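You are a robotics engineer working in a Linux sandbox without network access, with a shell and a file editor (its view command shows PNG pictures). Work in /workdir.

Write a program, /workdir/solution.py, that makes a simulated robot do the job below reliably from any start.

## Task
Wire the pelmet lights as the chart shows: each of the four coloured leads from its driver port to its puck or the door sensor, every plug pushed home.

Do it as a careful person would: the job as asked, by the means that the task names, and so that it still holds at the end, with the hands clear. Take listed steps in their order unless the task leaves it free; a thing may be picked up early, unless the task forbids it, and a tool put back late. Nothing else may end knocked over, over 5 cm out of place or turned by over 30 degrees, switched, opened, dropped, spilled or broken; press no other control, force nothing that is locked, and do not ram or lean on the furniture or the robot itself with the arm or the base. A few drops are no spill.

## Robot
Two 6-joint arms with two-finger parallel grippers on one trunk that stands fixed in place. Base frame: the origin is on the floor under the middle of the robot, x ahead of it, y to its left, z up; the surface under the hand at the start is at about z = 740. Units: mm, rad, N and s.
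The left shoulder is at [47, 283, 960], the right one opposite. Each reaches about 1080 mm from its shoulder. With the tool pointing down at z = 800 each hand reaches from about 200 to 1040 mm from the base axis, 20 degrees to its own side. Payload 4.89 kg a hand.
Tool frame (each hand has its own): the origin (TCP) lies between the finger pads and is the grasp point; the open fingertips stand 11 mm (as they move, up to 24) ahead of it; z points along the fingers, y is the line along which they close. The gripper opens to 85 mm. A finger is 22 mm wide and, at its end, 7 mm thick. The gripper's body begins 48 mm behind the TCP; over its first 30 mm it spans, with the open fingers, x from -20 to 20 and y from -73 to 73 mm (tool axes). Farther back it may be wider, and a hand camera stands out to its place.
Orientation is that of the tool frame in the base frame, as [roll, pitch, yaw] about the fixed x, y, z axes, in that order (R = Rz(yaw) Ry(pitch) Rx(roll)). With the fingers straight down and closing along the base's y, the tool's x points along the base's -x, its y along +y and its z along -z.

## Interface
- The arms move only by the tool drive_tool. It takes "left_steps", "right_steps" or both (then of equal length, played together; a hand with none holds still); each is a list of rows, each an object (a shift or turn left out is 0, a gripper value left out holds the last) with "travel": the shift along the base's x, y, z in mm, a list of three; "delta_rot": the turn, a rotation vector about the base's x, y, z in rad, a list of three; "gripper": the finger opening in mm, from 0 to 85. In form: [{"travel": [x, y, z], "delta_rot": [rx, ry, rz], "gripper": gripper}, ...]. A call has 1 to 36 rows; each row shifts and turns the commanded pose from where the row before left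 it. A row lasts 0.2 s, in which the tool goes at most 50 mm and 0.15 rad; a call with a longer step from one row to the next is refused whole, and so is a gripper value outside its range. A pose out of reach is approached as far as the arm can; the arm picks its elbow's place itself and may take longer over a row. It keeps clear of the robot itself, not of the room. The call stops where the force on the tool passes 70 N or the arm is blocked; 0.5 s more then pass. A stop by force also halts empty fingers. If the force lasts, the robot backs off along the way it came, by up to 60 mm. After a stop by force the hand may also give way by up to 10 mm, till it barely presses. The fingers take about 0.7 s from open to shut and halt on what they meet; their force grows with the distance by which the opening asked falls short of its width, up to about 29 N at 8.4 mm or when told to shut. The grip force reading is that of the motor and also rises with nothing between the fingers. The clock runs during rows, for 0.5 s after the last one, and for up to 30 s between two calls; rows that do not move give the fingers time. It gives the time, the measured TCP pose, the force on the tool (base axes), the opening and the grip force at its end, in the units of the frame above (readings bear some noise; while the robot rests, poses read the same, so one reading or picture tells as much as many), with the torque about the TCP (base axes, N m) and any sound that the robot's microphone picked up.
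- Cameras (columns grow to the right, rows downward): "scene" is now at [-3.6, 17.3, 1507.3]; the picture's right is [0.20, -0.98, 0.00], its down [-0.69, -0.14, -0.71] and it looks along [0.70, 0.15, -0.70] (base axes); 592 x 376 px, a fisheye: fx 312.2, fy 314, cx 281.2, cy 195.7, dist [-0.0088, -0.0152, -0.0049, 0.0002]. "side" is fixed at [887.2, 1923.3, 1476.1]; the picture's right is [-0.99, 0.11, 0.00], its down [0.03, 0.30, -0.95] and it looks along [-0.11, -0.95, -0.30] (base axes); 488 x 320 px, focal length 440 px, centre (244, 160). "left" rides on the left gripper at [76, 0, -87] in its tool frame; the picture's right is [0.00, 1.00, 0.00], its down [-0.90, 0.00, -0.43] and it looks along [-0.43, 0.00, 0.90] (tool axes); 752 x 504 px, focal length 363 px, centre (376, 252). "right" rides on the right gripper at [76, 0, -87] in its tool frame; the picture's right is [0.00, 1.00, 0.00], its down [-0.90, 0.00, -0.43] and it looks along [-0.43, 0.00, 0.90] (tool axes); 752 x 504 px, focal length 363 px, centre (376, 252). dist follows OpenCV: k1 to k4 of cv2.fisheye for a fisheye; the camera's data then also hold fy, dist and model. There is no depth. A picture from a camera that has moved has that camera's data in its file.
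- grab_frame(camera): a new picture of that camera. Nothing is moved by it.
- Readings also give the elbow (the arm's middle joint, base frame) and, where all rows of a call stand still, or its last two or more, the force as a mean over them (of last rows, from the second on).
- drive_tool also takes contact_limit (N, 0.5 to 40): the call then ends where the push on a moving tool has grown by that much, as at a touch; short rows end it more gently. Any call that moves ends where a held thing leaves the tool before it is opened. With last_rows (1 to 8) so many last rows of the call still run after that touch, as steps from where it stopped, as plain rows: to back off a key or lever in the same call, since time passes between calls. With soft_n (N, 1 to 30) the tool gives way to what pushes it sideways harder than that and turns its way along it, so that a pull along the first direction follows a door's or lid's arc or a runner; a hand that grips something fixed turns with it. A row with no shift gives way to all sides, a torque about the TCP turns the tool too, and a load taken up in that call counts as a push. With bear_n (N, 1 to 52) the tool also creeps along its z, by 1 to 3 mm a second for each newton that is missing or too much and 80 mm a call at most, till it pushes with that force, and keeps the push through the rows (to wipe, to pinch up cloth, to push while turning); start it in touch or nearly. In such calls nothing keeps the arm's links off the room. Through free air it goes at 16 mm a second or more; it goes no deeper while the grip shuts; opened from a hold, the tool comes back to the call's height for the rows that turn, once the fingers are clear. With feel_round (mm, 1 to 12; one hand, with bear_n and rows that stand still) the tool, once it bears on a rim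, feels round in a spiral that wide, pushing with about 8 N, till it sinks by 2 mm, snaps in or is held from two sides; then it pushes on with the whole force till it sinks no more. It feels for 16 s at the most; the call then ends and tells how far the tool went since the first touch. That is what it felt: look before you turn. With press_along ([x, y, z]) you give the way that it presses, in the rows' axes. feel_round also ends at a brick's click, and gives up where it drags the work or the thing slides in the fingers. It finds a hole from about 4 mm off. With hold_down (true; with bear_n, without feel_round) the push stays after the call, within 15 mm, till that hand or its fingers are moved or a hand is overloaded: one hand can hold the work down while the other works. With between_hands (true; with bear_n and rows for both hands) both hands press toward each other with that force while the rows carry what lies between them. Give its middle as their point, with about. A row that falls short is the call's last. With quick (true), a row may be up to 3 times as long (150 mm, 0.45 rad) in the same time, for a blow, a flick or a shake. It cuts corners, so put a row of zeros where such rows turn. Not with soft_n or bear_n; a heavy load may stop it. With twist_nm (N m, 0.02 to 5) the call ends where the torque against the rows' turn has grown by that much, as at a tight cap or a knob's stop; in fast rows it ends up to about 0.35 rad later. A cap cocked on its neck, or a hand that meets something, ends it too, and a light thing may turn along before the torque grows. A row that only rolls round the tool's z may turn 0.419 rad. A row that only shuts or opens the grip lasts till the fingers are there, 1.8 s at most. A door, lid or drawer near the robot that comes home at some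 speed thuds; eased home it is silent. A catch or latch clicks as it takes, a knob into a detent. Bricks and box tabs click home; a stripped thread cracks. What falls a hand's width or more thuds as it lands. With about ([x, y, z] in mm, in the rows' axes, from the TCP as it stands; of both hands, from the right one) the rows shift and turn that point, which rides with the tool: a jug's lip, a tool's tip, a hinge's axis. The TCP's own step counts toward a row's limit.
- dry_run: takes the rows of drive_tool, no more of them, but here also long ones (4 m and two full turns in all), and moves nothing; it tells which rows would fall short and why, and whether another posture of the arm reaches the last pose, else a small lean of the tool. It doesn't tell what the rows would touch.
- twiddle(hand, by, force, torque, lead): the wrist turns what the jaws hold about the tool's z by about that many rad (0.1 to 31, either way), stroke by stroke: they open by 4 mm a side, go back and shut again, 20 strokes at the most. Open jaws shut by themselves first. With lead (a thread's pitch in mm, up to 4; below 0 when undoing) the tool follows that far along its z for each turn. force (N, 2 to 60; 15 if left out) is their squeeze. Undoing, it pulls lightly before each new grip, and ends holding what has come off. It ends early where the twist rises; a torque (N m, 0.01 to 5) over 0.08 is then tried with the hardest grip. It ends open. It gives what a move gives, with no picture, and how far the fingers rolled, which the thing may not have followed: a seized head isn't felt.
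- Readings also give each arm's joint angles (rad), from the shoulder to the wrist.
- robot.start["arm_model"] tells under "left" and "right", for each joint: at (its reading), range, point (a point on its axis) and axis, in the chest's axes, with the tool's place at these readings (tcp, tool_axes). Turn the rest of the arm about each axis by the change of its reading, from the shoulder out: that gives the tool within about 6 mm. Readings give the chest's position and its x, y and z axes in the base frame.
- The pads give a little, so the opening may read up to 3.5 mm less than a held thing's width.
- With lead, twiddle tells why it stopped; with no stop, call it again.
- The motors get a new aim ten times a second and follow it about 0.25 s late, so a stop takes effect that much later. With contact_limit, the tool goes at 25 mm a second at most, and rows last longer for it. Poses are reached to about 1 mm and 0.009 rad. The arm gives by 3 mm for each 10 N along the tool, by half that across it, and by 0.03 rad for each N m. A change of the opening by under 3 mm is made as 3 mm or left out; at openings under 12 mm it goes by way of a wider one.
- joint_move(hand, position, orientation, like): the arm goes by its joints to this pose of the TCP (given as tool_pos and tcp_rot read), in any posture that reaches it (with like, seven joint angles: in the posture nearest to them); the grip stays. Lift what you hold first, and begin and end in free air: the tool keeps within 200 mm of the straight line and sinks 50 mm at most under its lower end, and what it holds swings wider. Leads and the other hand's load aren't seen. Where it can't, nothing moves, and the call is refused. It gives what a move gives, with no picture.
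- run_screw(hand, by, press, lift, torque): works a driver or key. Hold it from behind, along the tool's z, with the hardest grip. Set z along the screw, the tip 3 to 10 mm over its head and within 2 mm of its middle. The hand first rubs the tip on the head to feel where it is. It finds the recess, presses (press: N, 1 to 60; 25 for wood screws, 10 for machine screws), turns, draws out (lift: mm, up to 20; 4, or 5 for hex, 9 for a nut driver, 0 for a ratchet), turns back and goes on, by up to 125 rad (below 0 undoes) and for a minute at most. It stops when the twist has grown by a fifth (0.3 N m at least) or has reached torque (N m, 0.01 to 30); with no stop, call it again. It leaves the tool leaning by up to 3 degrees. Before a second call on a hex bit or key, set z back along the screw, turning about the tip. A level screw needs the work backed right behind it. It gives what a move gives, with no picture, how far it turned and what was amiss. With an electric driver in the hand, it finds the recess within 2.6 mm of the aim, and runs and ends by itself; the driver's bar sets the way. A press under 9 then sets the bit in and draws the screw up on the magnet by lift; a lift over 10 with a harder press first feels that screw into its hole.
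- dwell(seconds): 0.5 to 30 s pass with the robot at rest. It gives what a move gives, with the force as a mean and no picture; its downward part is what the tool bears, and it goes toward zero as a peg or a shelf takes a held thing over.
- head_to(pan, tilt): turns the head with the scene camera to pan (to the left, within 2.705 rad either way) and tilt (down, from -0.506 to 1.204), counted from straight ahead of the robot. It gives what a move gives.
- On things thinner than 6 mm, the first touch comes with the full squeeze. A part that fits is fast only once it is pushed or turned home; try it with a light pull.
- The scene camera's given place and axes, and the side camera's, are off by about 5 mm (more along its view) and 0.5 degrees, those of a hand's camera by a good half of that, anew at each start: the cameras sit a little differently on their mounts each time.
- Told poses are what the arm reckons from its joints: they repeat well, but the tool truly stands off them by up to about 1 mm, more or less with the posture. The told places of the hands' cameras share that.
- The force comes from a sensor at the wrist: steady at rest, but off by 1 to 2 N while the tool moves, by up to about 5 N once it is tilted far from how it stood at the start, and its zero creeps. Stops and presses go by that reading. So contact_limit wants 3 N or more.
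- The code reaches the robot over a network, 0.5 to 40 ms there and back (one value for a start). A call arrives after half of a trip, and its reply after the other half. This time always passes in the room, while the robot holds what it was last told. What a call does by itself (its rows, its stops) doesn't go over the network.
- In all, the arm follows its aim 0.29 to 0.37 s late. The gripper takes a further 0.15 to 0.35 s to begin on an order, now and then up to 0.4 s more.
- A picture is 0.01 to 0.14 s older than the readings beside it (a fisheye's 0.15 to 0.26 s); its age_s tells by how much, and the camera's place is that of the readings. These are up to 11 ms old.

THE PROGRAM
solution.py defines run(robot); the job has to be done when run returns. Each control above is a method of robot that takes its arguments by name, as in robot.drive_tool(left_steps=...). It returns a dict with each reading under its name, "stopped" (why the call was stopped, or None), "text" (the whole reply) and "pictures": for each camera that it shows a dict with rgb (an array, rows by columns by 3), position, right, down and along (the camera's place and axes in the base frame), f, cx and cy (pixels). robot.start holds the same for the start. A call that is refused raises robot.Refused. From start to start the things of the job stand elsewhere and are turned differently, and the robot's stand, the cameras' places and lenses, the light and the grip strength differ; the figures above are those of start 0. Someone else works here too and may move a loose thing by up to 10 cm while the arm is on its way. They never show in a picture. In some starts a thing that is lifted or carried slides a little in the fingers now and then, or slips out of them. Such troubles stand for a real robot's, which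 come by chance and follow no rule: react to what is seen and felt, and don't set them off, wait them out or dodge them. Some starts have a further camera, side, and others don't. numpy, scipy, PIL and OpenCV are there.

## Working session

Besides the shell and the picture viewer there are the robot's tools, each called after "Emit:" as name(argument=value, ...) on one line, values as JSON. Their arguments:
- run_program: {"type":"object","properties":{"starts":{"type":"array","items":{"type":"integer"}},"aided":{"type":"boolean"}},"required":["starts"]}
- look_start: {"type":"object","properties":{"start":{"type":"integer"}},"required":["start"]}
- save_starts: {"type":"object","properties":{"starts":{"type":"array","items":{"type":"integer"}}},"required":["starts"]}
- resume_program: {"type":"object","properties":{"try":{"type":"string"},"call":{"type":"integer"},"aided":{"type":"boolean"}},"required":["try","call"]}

Start 0 reads:
time: 0.0
left_tool_pos: [635.2, 228.9, 1037.1]
left_tcp_rot: [3.141, 0.0, -3.142]
left_ft_force: [0.0, 0.0, 0.0]
left_torque: [0.0, 0.0, 0.0]
left_opening: 85.3
left_grasp_force: 0.0
left_joint angles: [0.098, 0.262, 0.0, 1.545, 1.806, 1.571, 0.098]
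left_elbow: [169.1, 401.9, 1371.0]
right_tool_pos: [646.4, -383.2, 1067.5]
right_tcp_rot: [-3.14, 0.002, -3.138]
right_ft_force: [0.0, 0.0, 0.0]
right_torque: [0.0, 0.0, 0.0]
right_opening: 85.3
right_grasp_force: 0.1
right_joint angles: [-0.166, 0.202, 0.0, 1.539, 1.745, 1.573, -0.169]
right_elbow: [146.1, -426.9, 1376.1]
chest position: [-0.1, -0.0, 960.1]
chest axes: [[1.0, -0.0002, 0.0], [0.0002, 1.0, 0.0], [0.0, 0.0, 1.0]]
head pan, tilt: [0.206, 0.777]
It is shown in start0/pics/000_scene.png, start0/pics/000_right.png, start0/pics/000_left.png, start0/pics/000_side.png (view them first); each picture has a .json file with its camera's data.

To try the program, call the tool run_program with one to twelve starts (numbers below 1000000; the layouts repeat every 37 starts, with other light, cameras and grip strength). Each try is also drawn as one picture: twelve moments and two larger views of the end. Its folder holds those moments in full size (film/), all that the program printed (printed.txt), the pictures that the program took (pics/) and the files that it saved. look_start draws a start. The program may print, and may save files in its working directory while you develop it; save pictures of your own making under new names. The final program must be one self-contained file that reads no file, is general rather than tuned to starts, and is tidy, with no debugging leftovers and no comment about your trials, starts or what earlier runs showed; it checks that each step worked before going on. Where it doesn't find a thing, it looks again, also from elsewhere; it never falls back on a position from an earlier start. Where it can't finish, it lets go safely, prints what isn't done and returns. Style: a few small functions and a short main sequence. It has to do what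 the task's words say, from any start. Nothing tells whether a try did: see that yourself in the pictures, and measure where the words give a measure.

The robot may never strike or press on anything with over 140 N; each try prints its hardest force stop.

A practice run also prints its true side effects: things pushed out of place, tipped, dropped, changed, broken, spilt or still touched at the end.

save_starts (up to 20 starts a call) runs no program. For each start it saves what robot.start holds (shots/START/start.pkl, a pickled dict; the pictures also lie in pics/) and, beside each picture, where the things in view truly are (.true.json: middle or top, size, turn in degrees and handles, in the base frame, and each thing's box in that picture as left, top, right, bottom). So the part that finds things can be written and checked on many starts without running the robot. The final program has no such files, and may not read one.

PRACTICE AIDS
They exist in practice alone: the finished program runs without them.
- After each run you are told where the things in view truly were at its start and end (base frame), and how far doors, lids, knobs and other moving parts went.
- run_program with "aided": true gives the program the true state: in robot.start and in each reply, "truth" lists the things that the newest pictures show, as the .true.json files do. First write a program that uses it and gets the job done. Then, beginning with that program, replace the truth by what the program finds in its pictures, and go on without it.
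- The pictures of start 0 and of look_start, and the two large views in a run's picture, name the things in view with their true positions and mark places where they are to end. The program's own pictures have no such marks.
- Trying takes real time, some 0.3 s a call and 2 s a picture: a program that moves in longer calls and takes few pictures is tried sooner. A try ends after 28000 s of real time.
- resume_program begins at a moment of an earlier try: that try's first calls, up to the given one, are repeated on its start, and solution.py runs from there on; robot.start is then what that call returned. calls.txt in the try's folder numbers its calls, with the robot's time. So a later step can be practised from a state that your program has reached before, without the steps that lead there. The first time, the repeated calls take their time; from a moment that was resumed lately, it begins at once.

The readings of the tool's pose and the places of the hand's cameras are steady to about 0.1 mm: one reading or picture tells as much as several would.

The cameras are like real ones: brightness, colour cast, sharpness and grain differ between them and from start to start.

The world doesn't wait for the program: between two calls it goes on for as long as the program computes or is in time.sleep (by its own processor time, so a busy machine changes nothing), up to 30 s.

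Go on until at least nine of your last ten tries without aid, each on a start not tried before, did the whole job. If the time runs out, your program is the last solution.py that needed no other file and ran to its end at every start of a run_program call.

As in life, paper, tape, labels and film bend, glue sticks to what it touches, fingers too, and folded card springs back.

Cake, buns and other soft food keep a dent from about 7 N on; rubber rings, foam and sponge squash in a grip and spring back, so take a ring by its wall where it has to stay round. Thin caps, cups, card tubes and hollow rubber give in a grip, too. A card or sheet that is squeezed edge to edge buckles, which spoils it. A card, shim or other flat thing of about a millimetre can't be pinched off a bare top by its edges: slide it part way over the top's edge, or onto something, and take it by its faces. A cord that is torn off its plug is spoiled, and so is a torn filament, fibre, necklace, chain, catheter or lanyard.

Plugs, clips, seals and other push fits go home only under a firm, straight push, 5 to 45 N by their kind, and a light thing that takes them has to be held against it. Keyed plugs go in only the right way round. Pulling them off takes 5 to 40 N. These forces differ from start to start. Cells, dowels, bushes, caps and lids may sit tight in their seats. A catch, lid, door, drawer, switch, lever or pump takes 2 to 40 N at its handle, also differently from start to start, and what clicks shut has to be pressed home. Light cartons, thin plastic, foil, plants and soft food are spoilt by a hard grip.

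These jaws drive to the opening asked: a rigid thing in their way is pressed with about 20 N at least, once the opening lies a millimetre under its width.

```bash
cd /workdir; ls -laR . | head -50; for f in start0/pics/*.json; do echo $f; cat $f; echo; done; nproc; free -g; python3 -c "import cv2, scipy, numpy; print(cv2.__version__, scipy.__version__, numpy.__version__)"; pip list 2>/dev/null
```

```text
.:
total 16
drwxr-xr-x  4 agent agent 4096 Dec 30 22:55 .
drwxr-xr-x 22 root  root  4096 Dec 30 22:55 ..
drwxr-xr-x  2 agent agent 4096 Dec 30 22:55 pics
drwxr-xr-x  3 agent agent 4096 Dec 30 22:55 start0

./pics:
total 8
drwxr-xr-x 2 agent agent 4096 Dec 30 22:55 .
drwxr-xr-x 4 agent agent 4096 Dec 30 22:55 ..

./start0:
total 12
drwxr-xr-x 3 agent agent 4096 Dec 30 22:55 .
drwxr-xr-x 4 agent agent 4096 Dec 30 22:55 ..
drwxr-xr-x 2 agent agent 4096 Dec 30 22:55 pics

./start0/pics:
total 1524
drwxr-xr-x 2 agent agent   4096 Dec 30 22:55 .
drwxr-xr-x 3 agent agent   4096 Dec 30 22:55 ..
-rw-r--r-- 1 agent agent    194 Jan  1  1970 000_left.json
-rw-r--r-- 1 agent agent 533886 Jan  1  1970 000_left.png
-rw-r--r-- 1 agent agent    195 Jan  1  1970 000_right.json
-rw-r--r-- 1 agent agent 439151 Jan  1  1970 000_right.png
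-rw-r--r-- 1 agent agent    272 Jan  1  1970 000_scene.json
-rw-r--r-- 1 agent agent 316507 Jan  1  1970 000_scene.png
-rw-r--r-- 1 agent agent    197 Jan  1  1970 000_side.json
-rw-r--r-- 1 agent agent 235509 Jan  1  1970 000_side.png
start0/pics/000_left.json
{"position": [559.1, 228.2, 1124.6], "right": [0.0013, 1.0, 0.0003], "down": [0.9025, -0.0013, 0.4307], "along": [0.4307, -0.0003, -0.9025], "f": 363.0, "cx": 376.0, "cy": 252.0, "age_s": 0.066}
start0/pics/000_right.json
{"position": [569.1, -383.4, 1153.9], "right": [-0.0021, 1.0, -0.0023], "down": [0.902, 0.0028, 0.4318], "along": [0.4318, -0.0011, -0.9019], "f": 363.0, "cx": 376.0, "cy": 252.0, "age_s": 0.072}
start0/pics/000_scene.json
{"position": [-3.6, 17.3, 1507.3], "right": [0.2043, -0.9789, 0.0], "down": [-0.6857, -0.1431, -0.7137], "along": [0.6986, 0.1458, -0.7005], "f": 312.2, "cx": 281.2, "cy": 195.7, "fy": 314.0, "dist": [-0.0088, -0.0152, -0.0049, 0.0002], "model": "fisheye", "age_s": 0.201}
start0/pics/000_side.json
{"position": [887.2, 1923.3, 1476.1], "right": [-0.9938, 0.1115, 0.0], "down": [0.0333, 0.2973, -0.9542], "along": [-0.1064, -0.9483, -0.2992], "f": 439.6, "cx": 244.0, "cy": 160.0, "age_s": 0.096}
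2
               total        used        free      shared  buff/cache   available
Mem:               3           0           3           0           0           3
Swap:              0           0           0
4.12.0 1.16.1 2.3.5
```

View /workdir/start0/pics/000_scene.png

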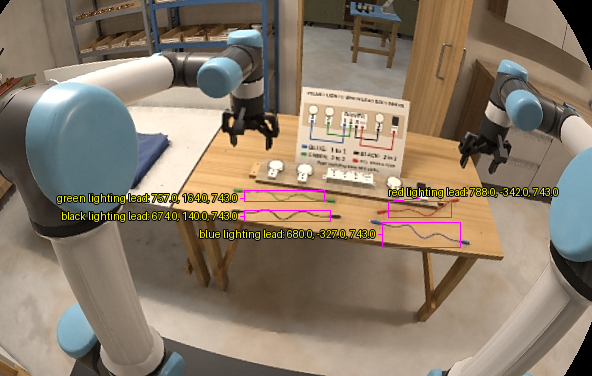

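View /workdir/start0/pics/000_right.png

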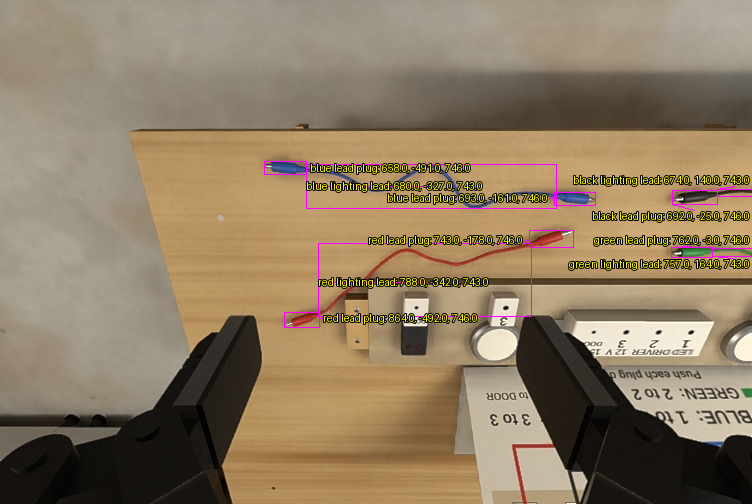

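View /workdir/start0/pics/000_left.png

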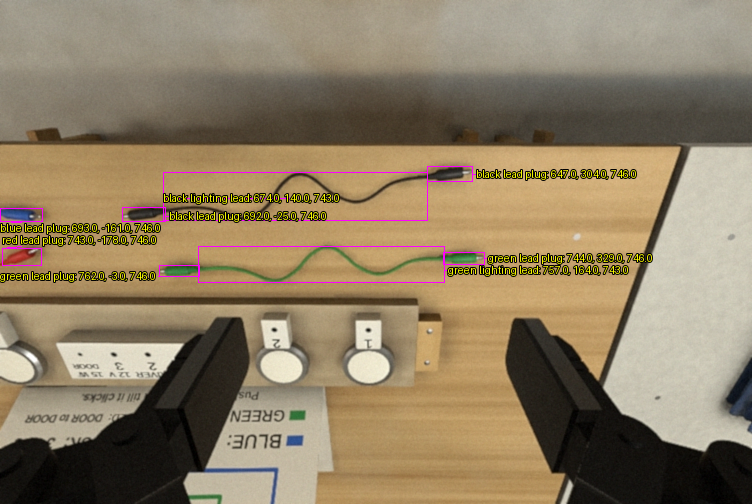

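View /workdir/start0/pics/000_side.png

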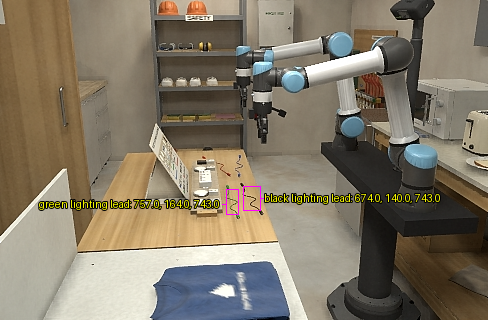

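Emit:
save_starts(starts=[0,1,2,3,4,5,6,7,8,9,10,11,12,13,14,15,16,17,18,19])

```text
shots/0: start.pkl, pics/000_scene.true.json, pics/000_right.true.json, pics/000_left.true.json, pics/000_side.true.json
shots/1: start.pkl, pics/000_scene.true.json, pics/000_right.true.json, pics/000_left.true.json, pics/000_side.true.json
shots/2: start.pkl, pics/000_scene.true.json, pics/000_right.true.json, pics/000_left.true.json, pics/000_side.true.json
shots/3: start.pkl, pics/000_scene.true.json, pics/000_right.true.json, pics/000_left.true.json, pics/000_side.true.json
shots/4: start.pkl, pics/000_scene.true.json, pics/000_right.true.json, pics/000_left.true.json, pics/000_side.true.json
shots/5: start.pkl, pics/000_scene.true.json, pics/000_right.true.json, pics/000_left.true.json, pics/000_side.true.json
shots/6: start.pkl, pics/000_scene.true.json, pics/000_right.true.json, pics/000_left.true.json, pics/000_side.true.json
shots/7: start.pkl, pics/000_scene.true.json, pics/000_right.true.json, pics/000_left.true.json, pics/000_side.true.json
shots/8: start.pkl, pics/000_scene.true.json, pics/000_right.true.json, pics/000_left.true.json, pics/000_side.true.json
shots/9: start.pkl, pics/000_scene.true.json, pics/000_right.true.json, pics/000_left.true.json, pics/000_side.true.json
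shots/10: start.pkl, pics/000_scene.true.json, pics/000_right.true.json, pics/000_left.true.json, pics/000_side.true.json
shots/11: start.pkl, pics/000_scene.true.json, pics/000_right.true.json, pics/000_left.true.json, pics/000_side.true.json
shots/12: start.pkl, pics/000_scene.true.json, pics/000_right.true.json, pics/000_left.true.json, pics/000_side.true.json
shots/13: start.pkl, pics/000_scene.true.json, pics/000_right.true.json, pics/000_left.true.json, pics/000_side.true.json
shots/14: start.pkl, pics/000_scene.true.json, pics/000_right.true.json, pics/000_left.true.json, pics/000_side.true.json
shots/15: start.pkl, pics/000_scene.true.json, pics/000_right.true.json, pics/000_left.true.json, pics/000_side.true.json
shots/16: start.pkl, pics/000_scene.true.json, pics/000_right.true.json, pics/000_left.true.json, pics/000_side.true.json
shots/17: start.pkl, pics/000_scene.true.json, pics/000_right.true.json, pics/000_left.true.json, pics/000_side.true.json
shots/18: start.pkl, pics/000_scene.true.json, pics/000_right.true.json, pics/000_left.true.json, pics/000_side.true.json
shots/19: start.pkl, pics/000_scene.true.json, pics/000_right.true.json, pics/000_left.true.json, pics/000_side.true.json
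```

Emit:
look_start(start=1)

```text
time: 0.0
left_tool_pos: [679.3, 247.6, 1028.0]
left_tcp_rot: [-3.142, 0.0, 3.141]
left_ft_force: [0.0, 0.0, 0.0]
left_torque: [0.0, 0.0, 0.0]
left_opening: 85.2
left_grasp_force: 0.0
left_joint angles: [0.061, 0.353, 0.0, 1.447, 1.799, 1.571, 0.061]
left_elbow: [206.2, 404.0, 1359.1]
right_tool_pos: [597.0, -335.9, 1095.7]
right_tcp_rot: [3.142, -0.002, -3.141]
right_ft_force: [0.0, 0.0, 0.0]
right_torque: [0.0, 0.0, 0.0]
right_opening: 85.2
right_grasp_force: 0.0
right_joint angles: [-0.094, 0.089, 0.0, 1.599, 1.686, 1.571, -0.094]
right_elbow: [98.1, -416.9, 1383.1]
chest position: [-0.1, -0.0, 960.1]
chest axes: [[1.0, -0.0002, 0.0], [0.0002, 1.0, 0.0], [0.0, 0.0, 1.0]]
head pan, tilt: [0.257, 0.923]
pictures: runs/002_start1/pics/000_scene.png, runs/002_start1/pics/000_right.png, runs/002_start1/pics/000_left.png, runs/002_start1/pics/000_side.png
```

```bash
cd /workdir; ls shots/0 shots/0/pics; for f in shots/0/pics/*.true.json; do echo $f; cat $f; echo; done; python3 -c "
import pickle
d=pickle.load(open('shots/0/start.pkl','rb'))
for k,v in d.items():
    if k=='pictures':
        for c,p in v.items(): print(c,{a:(b if a!='rgb' else b.shape) for a,b in p.items()})
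    else: print(k,repr(v))
"
```

```text
shots/0:
pics
start.pkl

shots/0/pics:
000_left.json
000_left.png
000_left.true.json
000_right.json
000_right.png
000_right.true.json
000_scene.json
000_scene.png
000_scene.true.json
000_side.json
000_side.png
000_side.true.json
shots/0/pics/000_left.true.json
{"time_s": 0.0, "things": [{"name": "blue lighting lead", "centre": [680.0, -327.0, 743.0], "corners": [[691.0, -182.0, 746.0], [691.0, -182.0, 746.0], [660.0, -470.0, 746.0], [660.0, -470.0, 746.0]], "top_z": 746.0}, {"name": "blue lead plug", "centre": [693.0, -161.0, 746.0], "size": [12.0, 12.0, 46.0], "yaw": -6.0, "tilt": 90, "foot_top_z": [740.0, 752.0], "box": [0, 208, 42, 221]}, {"name": "blue lead plug", "centre": [658.0, -491.0, 746.0], "size": [12.0, 12.0, 46.0], "yaw": 174.0, "tilt": 90, "foot_top_z": [740.0, 752.0]}, {"name": "green lighting lead", "centre": [757.0, 164.0, 743.0], "corners": [[761.0, 19.0, 746.0], [746.0, 308.0, 746.0], [746.0, 308.0, 746.0], [761.0, 19.0, 746.0]], "top_z": 746.0, "box": [198, 246, 444, 282]}, {"name": "green lead plug", "centre": [762.0, -3.0, 746.0], "size": [12.0, 12.0, 46.0], "yaw": -177.0, "tilt": 90, "foot_top_z": [740.0, 752.0], "box": [159, 265, 199, 276]}, {"name": "green lead plug", "centre": [744.0, 329.0, 746.0], "size": [12.0, 12.0, 46.0], "yaw": 3.0, "tilt": 90, "foot_top_z": [740.0, 752.0], "box": [443, 252, 484, 264]}, {"name": "black lighting lead", "centre": [674.0, 140.0, 743.0], "corners": [[689.0, -4.0, 746.0], [650.0, 283.0, 746.0], [650.0, 283.0, 746.0], [689.0, -4.0, 746.0]], "top_z": 746.0, "box": [163, 172, 427, 220]}, {"name": "black lead plug", "centre": [692.0, -25.0, 746.0], "size": [12.0, 12.0, 46.0], "yaw": -172.0, "tilt": 90, "foot_top_z": [740.0, 752.0], "box": [122, 207, 165, 221]}, {"name": "black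 lead plug", "centre": [647.0, 304.0, 746.0], "size": [12.0, 12.0, 46.0], "yaw": 8.0, "tilt": 90, "foot_top_z": [740.0, 752.0], "box": [427, 166, 472, 181]}, {"name": "red lighting lead", "centre": [788.0, -342.0, 743.0], "corners": [[856.0, -470.0, 746.0], [752.0, -200.0, 746.0], [752.0, -200.0, 746.0], [856.0, -470.0, 746.0]], "top_z": 746.0}, {"name": "red lead plug", "centre": [743.0, -178.0, 746.0], "size": [12.0, 12.0, 51.0], "yaw": 21.0, "tilt": 90, "foot_top_z": [740.0, 753.0], "box": [2, 248, 41, 265]}, {"name": "red lead plug", "centre": [864.0, -492.0, 746.0], "size": [12.0, 12.0, 51.0], "yaw": -159.0, "tilt": 90, "foot_top_z": [740.0, 753.0]}]}
shots/0/pics/000_right.true.json
{"time_s": 0.0, "things": [{"name": "blue lighting lead", "centre": [680.0, -327.0, 743.0], "corners": [[691.0, -182.0, 746.0], [691.0, -182.0, 746.0], [660.0, -470.0, 746.0], [660.0, -470.0, 746.0]], "top_z": 746.0, "box": [306, 164, 556, 208]}, {"name": "blue lead plug", "centre": [693.0, -161.0, 746.0], "size": [12.0, 12.0, 46.0], "yaw": -6.0, "tilt": 90, "foot_top_z": [740.0, 752.0], "box": [554, 192, 595, 205]}, {"name": "blue lead plug", "centre": [658.0, -491.0, 746.0], "size": [12.0, 12.0, 46.0], "yaw": 174.0, "tilt": 90, "foot_top_z": [740.0, 752.0], "box": [264, 161, 306, 174]}, {"name": "green lighting lead", "centre": [757.0, 164.0, 743.0], "corners": [[761.0, 19.0, 746.0], [746.0, 308.0, 746.0], [746.0, 308.0, 746.0], [761.0, 19.0, 746.0]], "top_z": 746.0, "box": [712, 248, 752, 256]}, {"name": "green lead plug", "centre": [762.0, -3.0, 746.0], "size": [12.0, 12.0, 46.0], "yaw": -177.0, "tilt": 90, "foot_top_z": [740.0, 752.0], "box": [671, 247, 712, 257]}, {"name": "green lead plug", "centre": [744.0, 329.0, 746.0], "size": [12.0, 12.0, 46.0], "yaw": 3.0, "tilt": 90, "foot_top_z":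 [740.0, 752.0]}, {"name": "black lighting lead", "centre": [674.0, 140.0, 743.0], "corners": [[689.0, -4.0, 746.0], [650.0, 283.0, 746.0], [650.0, 283.0, 746.0], [689.0, -4.0, 746.0]], "top_z": 746.0, "box": [717, 189, 752, 196]}, {"name": "black lead plug", "centre": [692.0, -25.0, 746.0], "size": [12.0, 12.0, 46.0], "yaw": -172.0, "tilt": 90, "foot_top_z": [740.0, 752.0], "box": [672, 190, 717, 204]}, {"name": "black lead plug", "centre": [647.0, 304.0, 746.0], "size": [12.0, 12.0, 46.0], "yaw": 8.0, "tilt": 90, "foot_top_z": [740.0, 752.0]}, {"name": "red lighting lead", "centre": [788.0, -342.0, 743.0], "corners": [[856.0, -470.0, 746.0], [752.0, -200.0, 746.0], [752.0, -200.0, 746.0], [856.0, -470.0, 746.0]], "top_z": 746.0, "box": [318, 243, 531, 316]}, {"name": "red lead plug", "centre": [743.0, -178.0, 746.0], "size": [12.0, 12.0, 51.0], "yaw": 21.0, "tilt": 90, "foot_top_z": [740.0, 753.0], "box": [529, 230, 573, 247]}, {"name": "red lead plug", "centre": [864.0, -492.0, 746.0], "size": [12.0, 12.0, 51.0], "yaw": -159.0, "tilt": 90, "foot_top_z": [740.0, 753.0], "box": [284, 312, 319, 327]}]}
shots/0/pics/000_scene.true.json
{"time_s": 0.0, "things": [{"name": "blue lighting lead", "centre": [680.0, -327.0, 743.0], "corners": [[691.0, -182.0, 746.0], [691.0, -182.0, 746.0], [660.0, -470.0, 746.0], [660.0, -470.0, 746.0]], "top_z": 746.0, "box": [382, 222, 460, 247]}, {"name": "blue lead plug", "centre": [693.0, -161.0, 746.0], "size": [12.0, 12.0, 46.0], "yaw": -6.0, "tilt": 90, "foot_top_z": [740.0, 752.0]}, {"name": "blue lead plug", "centre": [658.0, -491.0, 746.0], "size": [12.0, 12.0, 46.0], "yaw": 174.0, "tilt": 90, "foot_top_z": [740.0, 752.0]}, {"name": "green lighting lead", "centre": [757.0, 164.0, 743.0], "corners": [[761.0, 19.0, 746.0], [746.0, 308.0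, 746.0], [746.0, 308.0, 746.0], [761.0, 19.0, 746.0]], "top_z": 746.0, "box": [244, 190, 324, 201]}, {"name": "green lead plug", "centre": [762.0, -3.0, 746.0], "size": [12.0, 12.0, 46.0], "yaw": -177.0, "tilt": 90, "foot_top_z": [740.0, 752.0]}, {"name": "green lead plug", "centre": [744.0, 329.0, 746.0], "size": [12.0, 12.0, 46.0], "yaw": 3.0, "tilt": 90, "foot_top_z": [740.0, 752.0]}, {"name": "black lighting lead", "centre": [674.0, 140.0, 743.0], "corners": [[689.0, -4.0, 746.0], [650.0, 283.0, 746.0], [650.0, 283.0, 746.0], [689.0, -4.0, 746.0]], "top_z": 746.0, "box": [244, 210, 330, 221]}, {"name": "black lead plug", "centre": [692.0, -25.0, 746.0], "size": [12.0, 12.0, 46.0], "yaw": -172.0, "tilt": 90, "foot_top_z": [740.0, 752.0]}, {"name": "black lead plug", "centre": [647.0, 304.0, 746.0], "size": [12.0, 12.0, 46.0], "yaw": 8.0, "tilt": 90, "foot_top_z": [740.0, 752.0]}, {"name": "red lighting lead", "centre": [788.0, -342.0, 743.0], "corners": [[856.0, -470.0, 746.0], [752.0, -200.0, 746.0], [752.0, -200.0, 746.0], [856.0, -470.0, 746.0]], "top_z": 746.0, "box": [388, 201, 451, 217]}, {"name": "red lead plug", "centre": [743.0, -178.0, 746.0], "size": [12.0, 12.0, 51.0], "yaw": 21.0, "tilt": 90, "foot_top_z": [740.0, 753.0]}, {"name": "red lead plug", "centre": [864.0, -492.0, 746.0], "size": [12.0, 12.0, 51.0], "yaw": -159.0, "tilt": 90, "foot_top_z": [740.0, 753.0]}]}
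shots/0/pics/000_side.true.json
{"time_s": 0.0, "things": [{"name": "blue lighting lead", "centre": [680.0, -327.0, 743.0], "corners": [[691.0, -182.0, 746.0], [691.0, -182.0, 746.0], [660.0, -470.0, 746.0], [660.0, -470.0, 746.0]], "top_z": 746.0}, {"name": "blue lead plug", "centre": [693.0, -161.0, 746.0], "size": [12.0, 12.0, 46.0], "yaw": -6.0, "tilt": 90, "foot_top_z": [740.0, 752.0]}, {"name": "blue lead plug", "centre": [658.0, -491.0, 746.0], "size": [12.0, 12.0, 46.0], "yaw": 174.0, "tilt": 90, "foot_top_z": [740.0, 752.0]}, {"name": "green lighting lead", "centre": [757.0, 164.0, 743.0], "corners": [[761.0, 19.0, 746.0], [746.0, 308.0, 746.0], [746.0, 308.0, 746.0], [761.0, 19.0, 746.0]], "top_z": 746.0, "box": [226, 189, 238, 214]}, {"name": "green lead plug", "centre": [762.0, -3.0, 746.0], "size": [12.0, 12.0, 46.0], "yaw": -177.0, "tilt": 90, "foot_top_z": [740.0, 752.0]}, {"name": "green lead plug", "centre": [744.0, 329.0, 746.0], "size": [12.0, 12.0, 46.0], "yaw": 3.0, "tilt": 90, "foot_top_z": [740.0, 752.0]}, {"name": "black lighting lead", "centre": [674.0, 140.0, 743.0], "corners": [[689.0, -4.0, 746.0], [650.0, 283.0, 746.0], [650.0, 283.0, 746.0], [689.0, -4.0, 746.0]], "top_z": 746.0, "box": [243, 186, 260, 210]}, {"name": "black lead plug", "centre": [692.0, -25.0, 746.0], "size": [12.0, 12.0, 46.0], "yaw": -172.0, "tilt": 90, "foot_top_z": [740.0, 752.0]}, {"name": "black lead plug", "centre": [647.0, 304.0, 746.0], "size": [12.0, 12.0, 46.0], "yaw": 8.0, "tilt": 90, "foot_top_z": [740.0, 752.0]}, {"name": "red lighting lead", "centre": [788.0, -342.0, 743.0], "corners": [[856.0, -470.0, 746.0], [752.0, -200.0, 746.0], [752.0, -200.0, 746.0], [856.0, -470.0, 746.0]], "top_z": 746.0}, {"name": "red lead plug", "centre": [743.0, -178.0, 746.0], "size":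 [12.0, 12.0, 51.0], "yaw": 21.0, "tilt": 90, "foot_top_z": [740.0, 753.0]}, {"name": "red lead plug", "centre": [864.0, -492.0, 746.0], "size": [12.0, 12.0, 51.0], "yaw": -159.0, "tilt": 90, "foot_top_z": [740.0, 753.0]}]}
stopped None
text 'time: 0.0\nleft_tool_pos: [635.2, 228.9, 1037.1]\nleft_tcp_rot: [3.141, 0.0, -3.142]\nleft_ft_force: [0.0, 0.0, 0.0]\nleft_torque: [0.0, 0.0, 0.0]\nleft_opening: 85.3\nleft_grasp_force: 0.0\nleft_joint angles: [0.098, 0.262, 0.0, 1.545, 1.806, 1.571, 0.098]\nleft_elbow: [169.1, 401.9, 1371.0]\nright_tool_pos: [646.4, -383.2, 1067.5]\nright_tcp_rot: [-3.14, 0.002, -3.138]\nright_ft_force: [0.0, 0.0, 0.0]\nright_torque: [0.0, 0.0, 0.0]\nright_opening: 85.3\nright_grasp_force: 0.1\nright_joint angles: [-0.166, 0.202, 0.0, 1.539, 1.745, 1.573, -0.169]\nright_elbow: [146.1, -426.9, 1376.1]\nchest position: [-0.1, -0.0, 960.1]\nchest axes: [[1.0, -0.0002, 0.0], [0.0002, 1.0, 0.0], [0.0, 0.0, 1.0]]\nhead pan, tilt: [0.206, 0.777]'
time 0.0
left_tool_pos [635.2, 228.9, 1037.1]
left_tcp_rot [3.141, 0.0, -3.142]
left_ft_force [0.0, 0.0, 0.0]
left_torque [0.0, 0.0, 0.0]
left_opening 85.3
left_grasp_force 0.0
left_joint angles [0.098, 0.262, 0.0, 1.545, 1.806, 1.571, 0.098]
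left_elbow [169.1, 401.9, 1371.0]
right_tool_pos [646.4, -383.2, 1067.5]
right_tcp_rot [-3.14, 0.002, -3.138]
right_ft_force [0.0, 0.0, 0.0]
right_torque [0.0, 0.0, 0.0]
right_opening 85.3
right_grasp_force 0.1
right_joint angles [-0.166, 0.202, 0.0, 1.539, 1.745, 1.573, -0.169]
right_elbow [146.1, -426.9, 1376.1]
chest position [-0.1, -0.0, 960.1]
chest axes [[1.0, -0.0002, 0.0], [0.0002, 1.0, 0.0], [0.0, 0.0, 1.0]]
head pan, tilt [0.206, 0.777]
scene {'position': array([  -3.6,   17.3, 1507.3]), 'right': array([ 0.2043, -0.9789,  0.    ]), 'down': array([-0.6857, -0.1431, -0.7137]), 'along': array([ 0.6986,  0.1458, -0.7005]), 'f': 312.2, 'cx': 281.2, 'cy': 195.7, 'fy': 314.0, 'dist': array([-0.0088, -0.0152, -0.0049,  0.0002]), 'model': 'fisheye', 'age_s': 0.201, 'rgb': (376, 592, 3)}
right {'position': array([ 569.1, -383.4, 1153.9]), 'right': array([-0.0021,  1.    , -0.0023]), 'down': array([0.902 , 0.0028, 0.4318]), 'along': array([ 0.4318, -0.0011, -0.9019]), 'f': 363.0, 'cx': 376.0, 'cy': 252.0, 'age_s': 0.072, 'rgb': (504, 752, 3)}
left {'position': array([ 559.1,  228.2, 1124.6]), 'right': array([1.3e-03, 1.0e+00, 3.0e-04]), 'down': array([ 0.9025, -0.0013,  0.4307]), 'along': array([ 4.307e-01, -3.000e-04, -9.025e-01]), 'f': 363.0, 'cx': 376.0, 'cy': 252.0, 'age_s': 0.066, 'rgb': (504, 752, 3)}
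side {'position': array([ 887.2, 1923.3, 1476.1]), 'right': array([-0.9938,  0.1115,  0.    ]), 'down': array([ 0.0333,  0.2973, -0.9542]), 'along': array([-0.1064, -0.9483, -0.2992]), 'f': 439.6, 'cx': 244.0, 'cy': 160.0, 'age_s': 0.096, 'rgb': (320, 488, 3)}
arm_model {'left': {'at': [0.09774, 0.2618, 0.0, 1.54427, 1.80607, 1.5708, 0.09739], 'range': [[-2.96706, 2.96706], [-1.65806, 1.95477], [0.0, 0.0], [0.03491, 2.86234], [-1.15192, 4.76475], [-2.96706, 2.96706], [-3.05433, 3.05433]], 'point': [[60.0, 420.0, 0.0], [46.5, 282.7, 0.0], [46.5, 282.7, 0.0], [168.8, 402.3, 410.5], [548.1, 365.1, 319.1], [535.7, 238.7, 319.1], [635.3, 228.9, 219.1]], 'axis': [[0.0, 0.0, -1.0], [0.0977, 0.9952, 0.0], [0.0, 0.0, 0.0], [0.0977, 0.9952, 0.0], [-0.0977, -0.9952, 0.0], [0.9952, -0.0977, 0.0], [0.0, 0.0001, 1.0]], 'slides': [False, False, False, False, False, False, False], 'tcp': [635.3, 228.9, 77.1], 'tool_axes': [[-1.0, 0.0004, 0.0], [0.0004, 1.0, -0.0001], [0.0, -0.0001, -1.0]]}, 'right': {'at': [-0.16633, 0.20316, 0.0, 1.5399, 1.74446, 1.57289, -0.1693], 'range': [[-2.96706, 2.96706], [-1.65806, 1.95477], [0.0, 0.0], [0.03491, 2.86234], [-1.15192, 4.76475], [-2.96706, 2.96706], [-3.05433, 3.05433]], 'point': [[60.0, -420.0, 0.0], [82.9, -283.9, 0.0], [82.9, -283.9, 0.0], [145.7, -427.3, 416.3], [526.6, -491.3, 349.1], [547.6, -366.0, 349.1], [646.4, -382.8, 249.2]], 'axis': [[0.0, 0.0, 1.0], [0.1656, 0.9862, 0.0], [0.0, 0.0, 0.0], [0.1656, 0.9862, 0.0], [-0.1656, -0.9862, 0.0], [-0.9862, 0.1656, -0.0015], [0.0011, -0.0023, -1.0]], 'slides': [False, False, False, False, False, False, False], 'tcp': [646.5, -383.1, 107.2], 'tool_axes': [[-1.0, -0.0029, -0.0011], [-0.0029, 1.0, -0.0023], [0.0011, -0.0023, -1.0]]}}
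```

Emit:
save_starts(starts=[20,21,22,23,24,25,26,27,28,29,30,31,32,33,34,35,36])

```text
shots/20: start.pkl, pics/000_scene.true.json, pics/000_right.true.json, pics/000_left.true.json, pics/000_side.true.json
shots/21: start.pkl, pics/000_scene.true.json, pics/000_right.true.json, pics/000_left.true.json, pics/000_side.true.json
shots/22: start.pkl, pics/000_scene.true.json, pics/000_right.true.json, pics/000_left.true.json, pics/000_side.true.json
shots/23: start.pkl, pics/000_scene.true.json, pics/000_right.true.json, pics/000_left.true.json, pics/000_side.true.json
shots/24: start.pkl, pics/000_scene.true.json, pics/000_right.true.json, pics/000_left.true.json, pics/000_side.true.json
shots/25: start.pkl, pics/000_scene.true.json, pics/000_right.true.json, pics/000_left.true.json, pics/000_side.true.json
shots/26: start.pkl, pics/000_scene.true.json, pics/000_right.true.json, pics/000_left.true.json, pics/000_side.true.json
shots/27: start.pkl, pics/000_scene.true.json, pics/000_right.true.json, pics/000_left.true.json, pics/000_side.true.json
shots/28: start.pkl, pics/000_scene.true.json, pics/000_right.true.json, pics/000_left.true.json, pics/000_side.true.json
shots/29: start.pkl, pics/000_scene.true.json, pics/000_right.true.json, pics/000_left.true.json, pics/000_side.true.json
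shots/30: start.pkl, pics/000_scene.true.json, pics/000_right.true.json, pics/000_left.true.json, pics/000_side.true.json
shots/31: start.pkl, pics/000_scene.true.json, pics/000_right.true.json, pics/000_left.true.json, pics/000_side.true.json
shots/32: start.pkl, pics/000_scene.true.json, pics/000_right.true.json, pics/000_left.true.json, pics/000_side.true.json
shots/33: start.pkl, pics/000_scene.true.json, pics/000_right.true.json, pics/000_left.true.json, pics/000_side.true.json
shots/34: start.pkl, pics/000_scene.true.json, pics/000_right.true.json, pics/000_left.true.json, pics/000_side.true.json
shots/35: start.pkl, pics/000_scene.true.json, pics/000_right.true.json, pics/000_left.true.json, pics/000_side.true.json
shots/36: start.pkl, pics/000_scene.true.json, pics/000_right.true.json, pics/000_left.true.json, pics/000_side.true.json
```

```bash
cd /workdir; mkdir -p viz; cat > mont.py <<'E'
import sys, cv2, numpy as np
def mont(files, cols, out, scale=1.0, labels=None):
    ims=[]
    for i,f in enumerate(files):
        im=cv2.imread(f) if isinstance(f,str) else f.copy()
        if scale!=1: im=cv2.resize(im,None,fx=scale,fy=scale,interpolation=cv2.INTER_AREA if scale<1 else cv2.INTER_CUBIC)
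        if labels: cv2.putText(im,str(labels[i]),(5,18),0,0.6,(0,255,255),2)
        ims.append(im)
    h=max(i.shape[0] for i in ims); w=max(i.shape[1] for i in ims)
    rows=(len(ims)+cols-1)//cols
    M=np.zeros((rows*h,cols*w,3),np.uint8)
    for k,im in enumerate(ims):
        r,c=divmod(k,cols); M[r*h:r*h+im.shape[0],c*w:c*w+im.shape[1]]=im
    cv2.imwrite(out,M)
E
python3 -c "
from mont import *
mont([f'shots/{i}/pics/000_scene.png' for i in range(12)],3,'viz/a.png',1,list(range(12)))
mont([f'shots/{i}/pics/000_{c}.png' for i in range(1,4) for c in ('right','left')],2,'viz/b.png',1)
"
```

```text
(no output)
```

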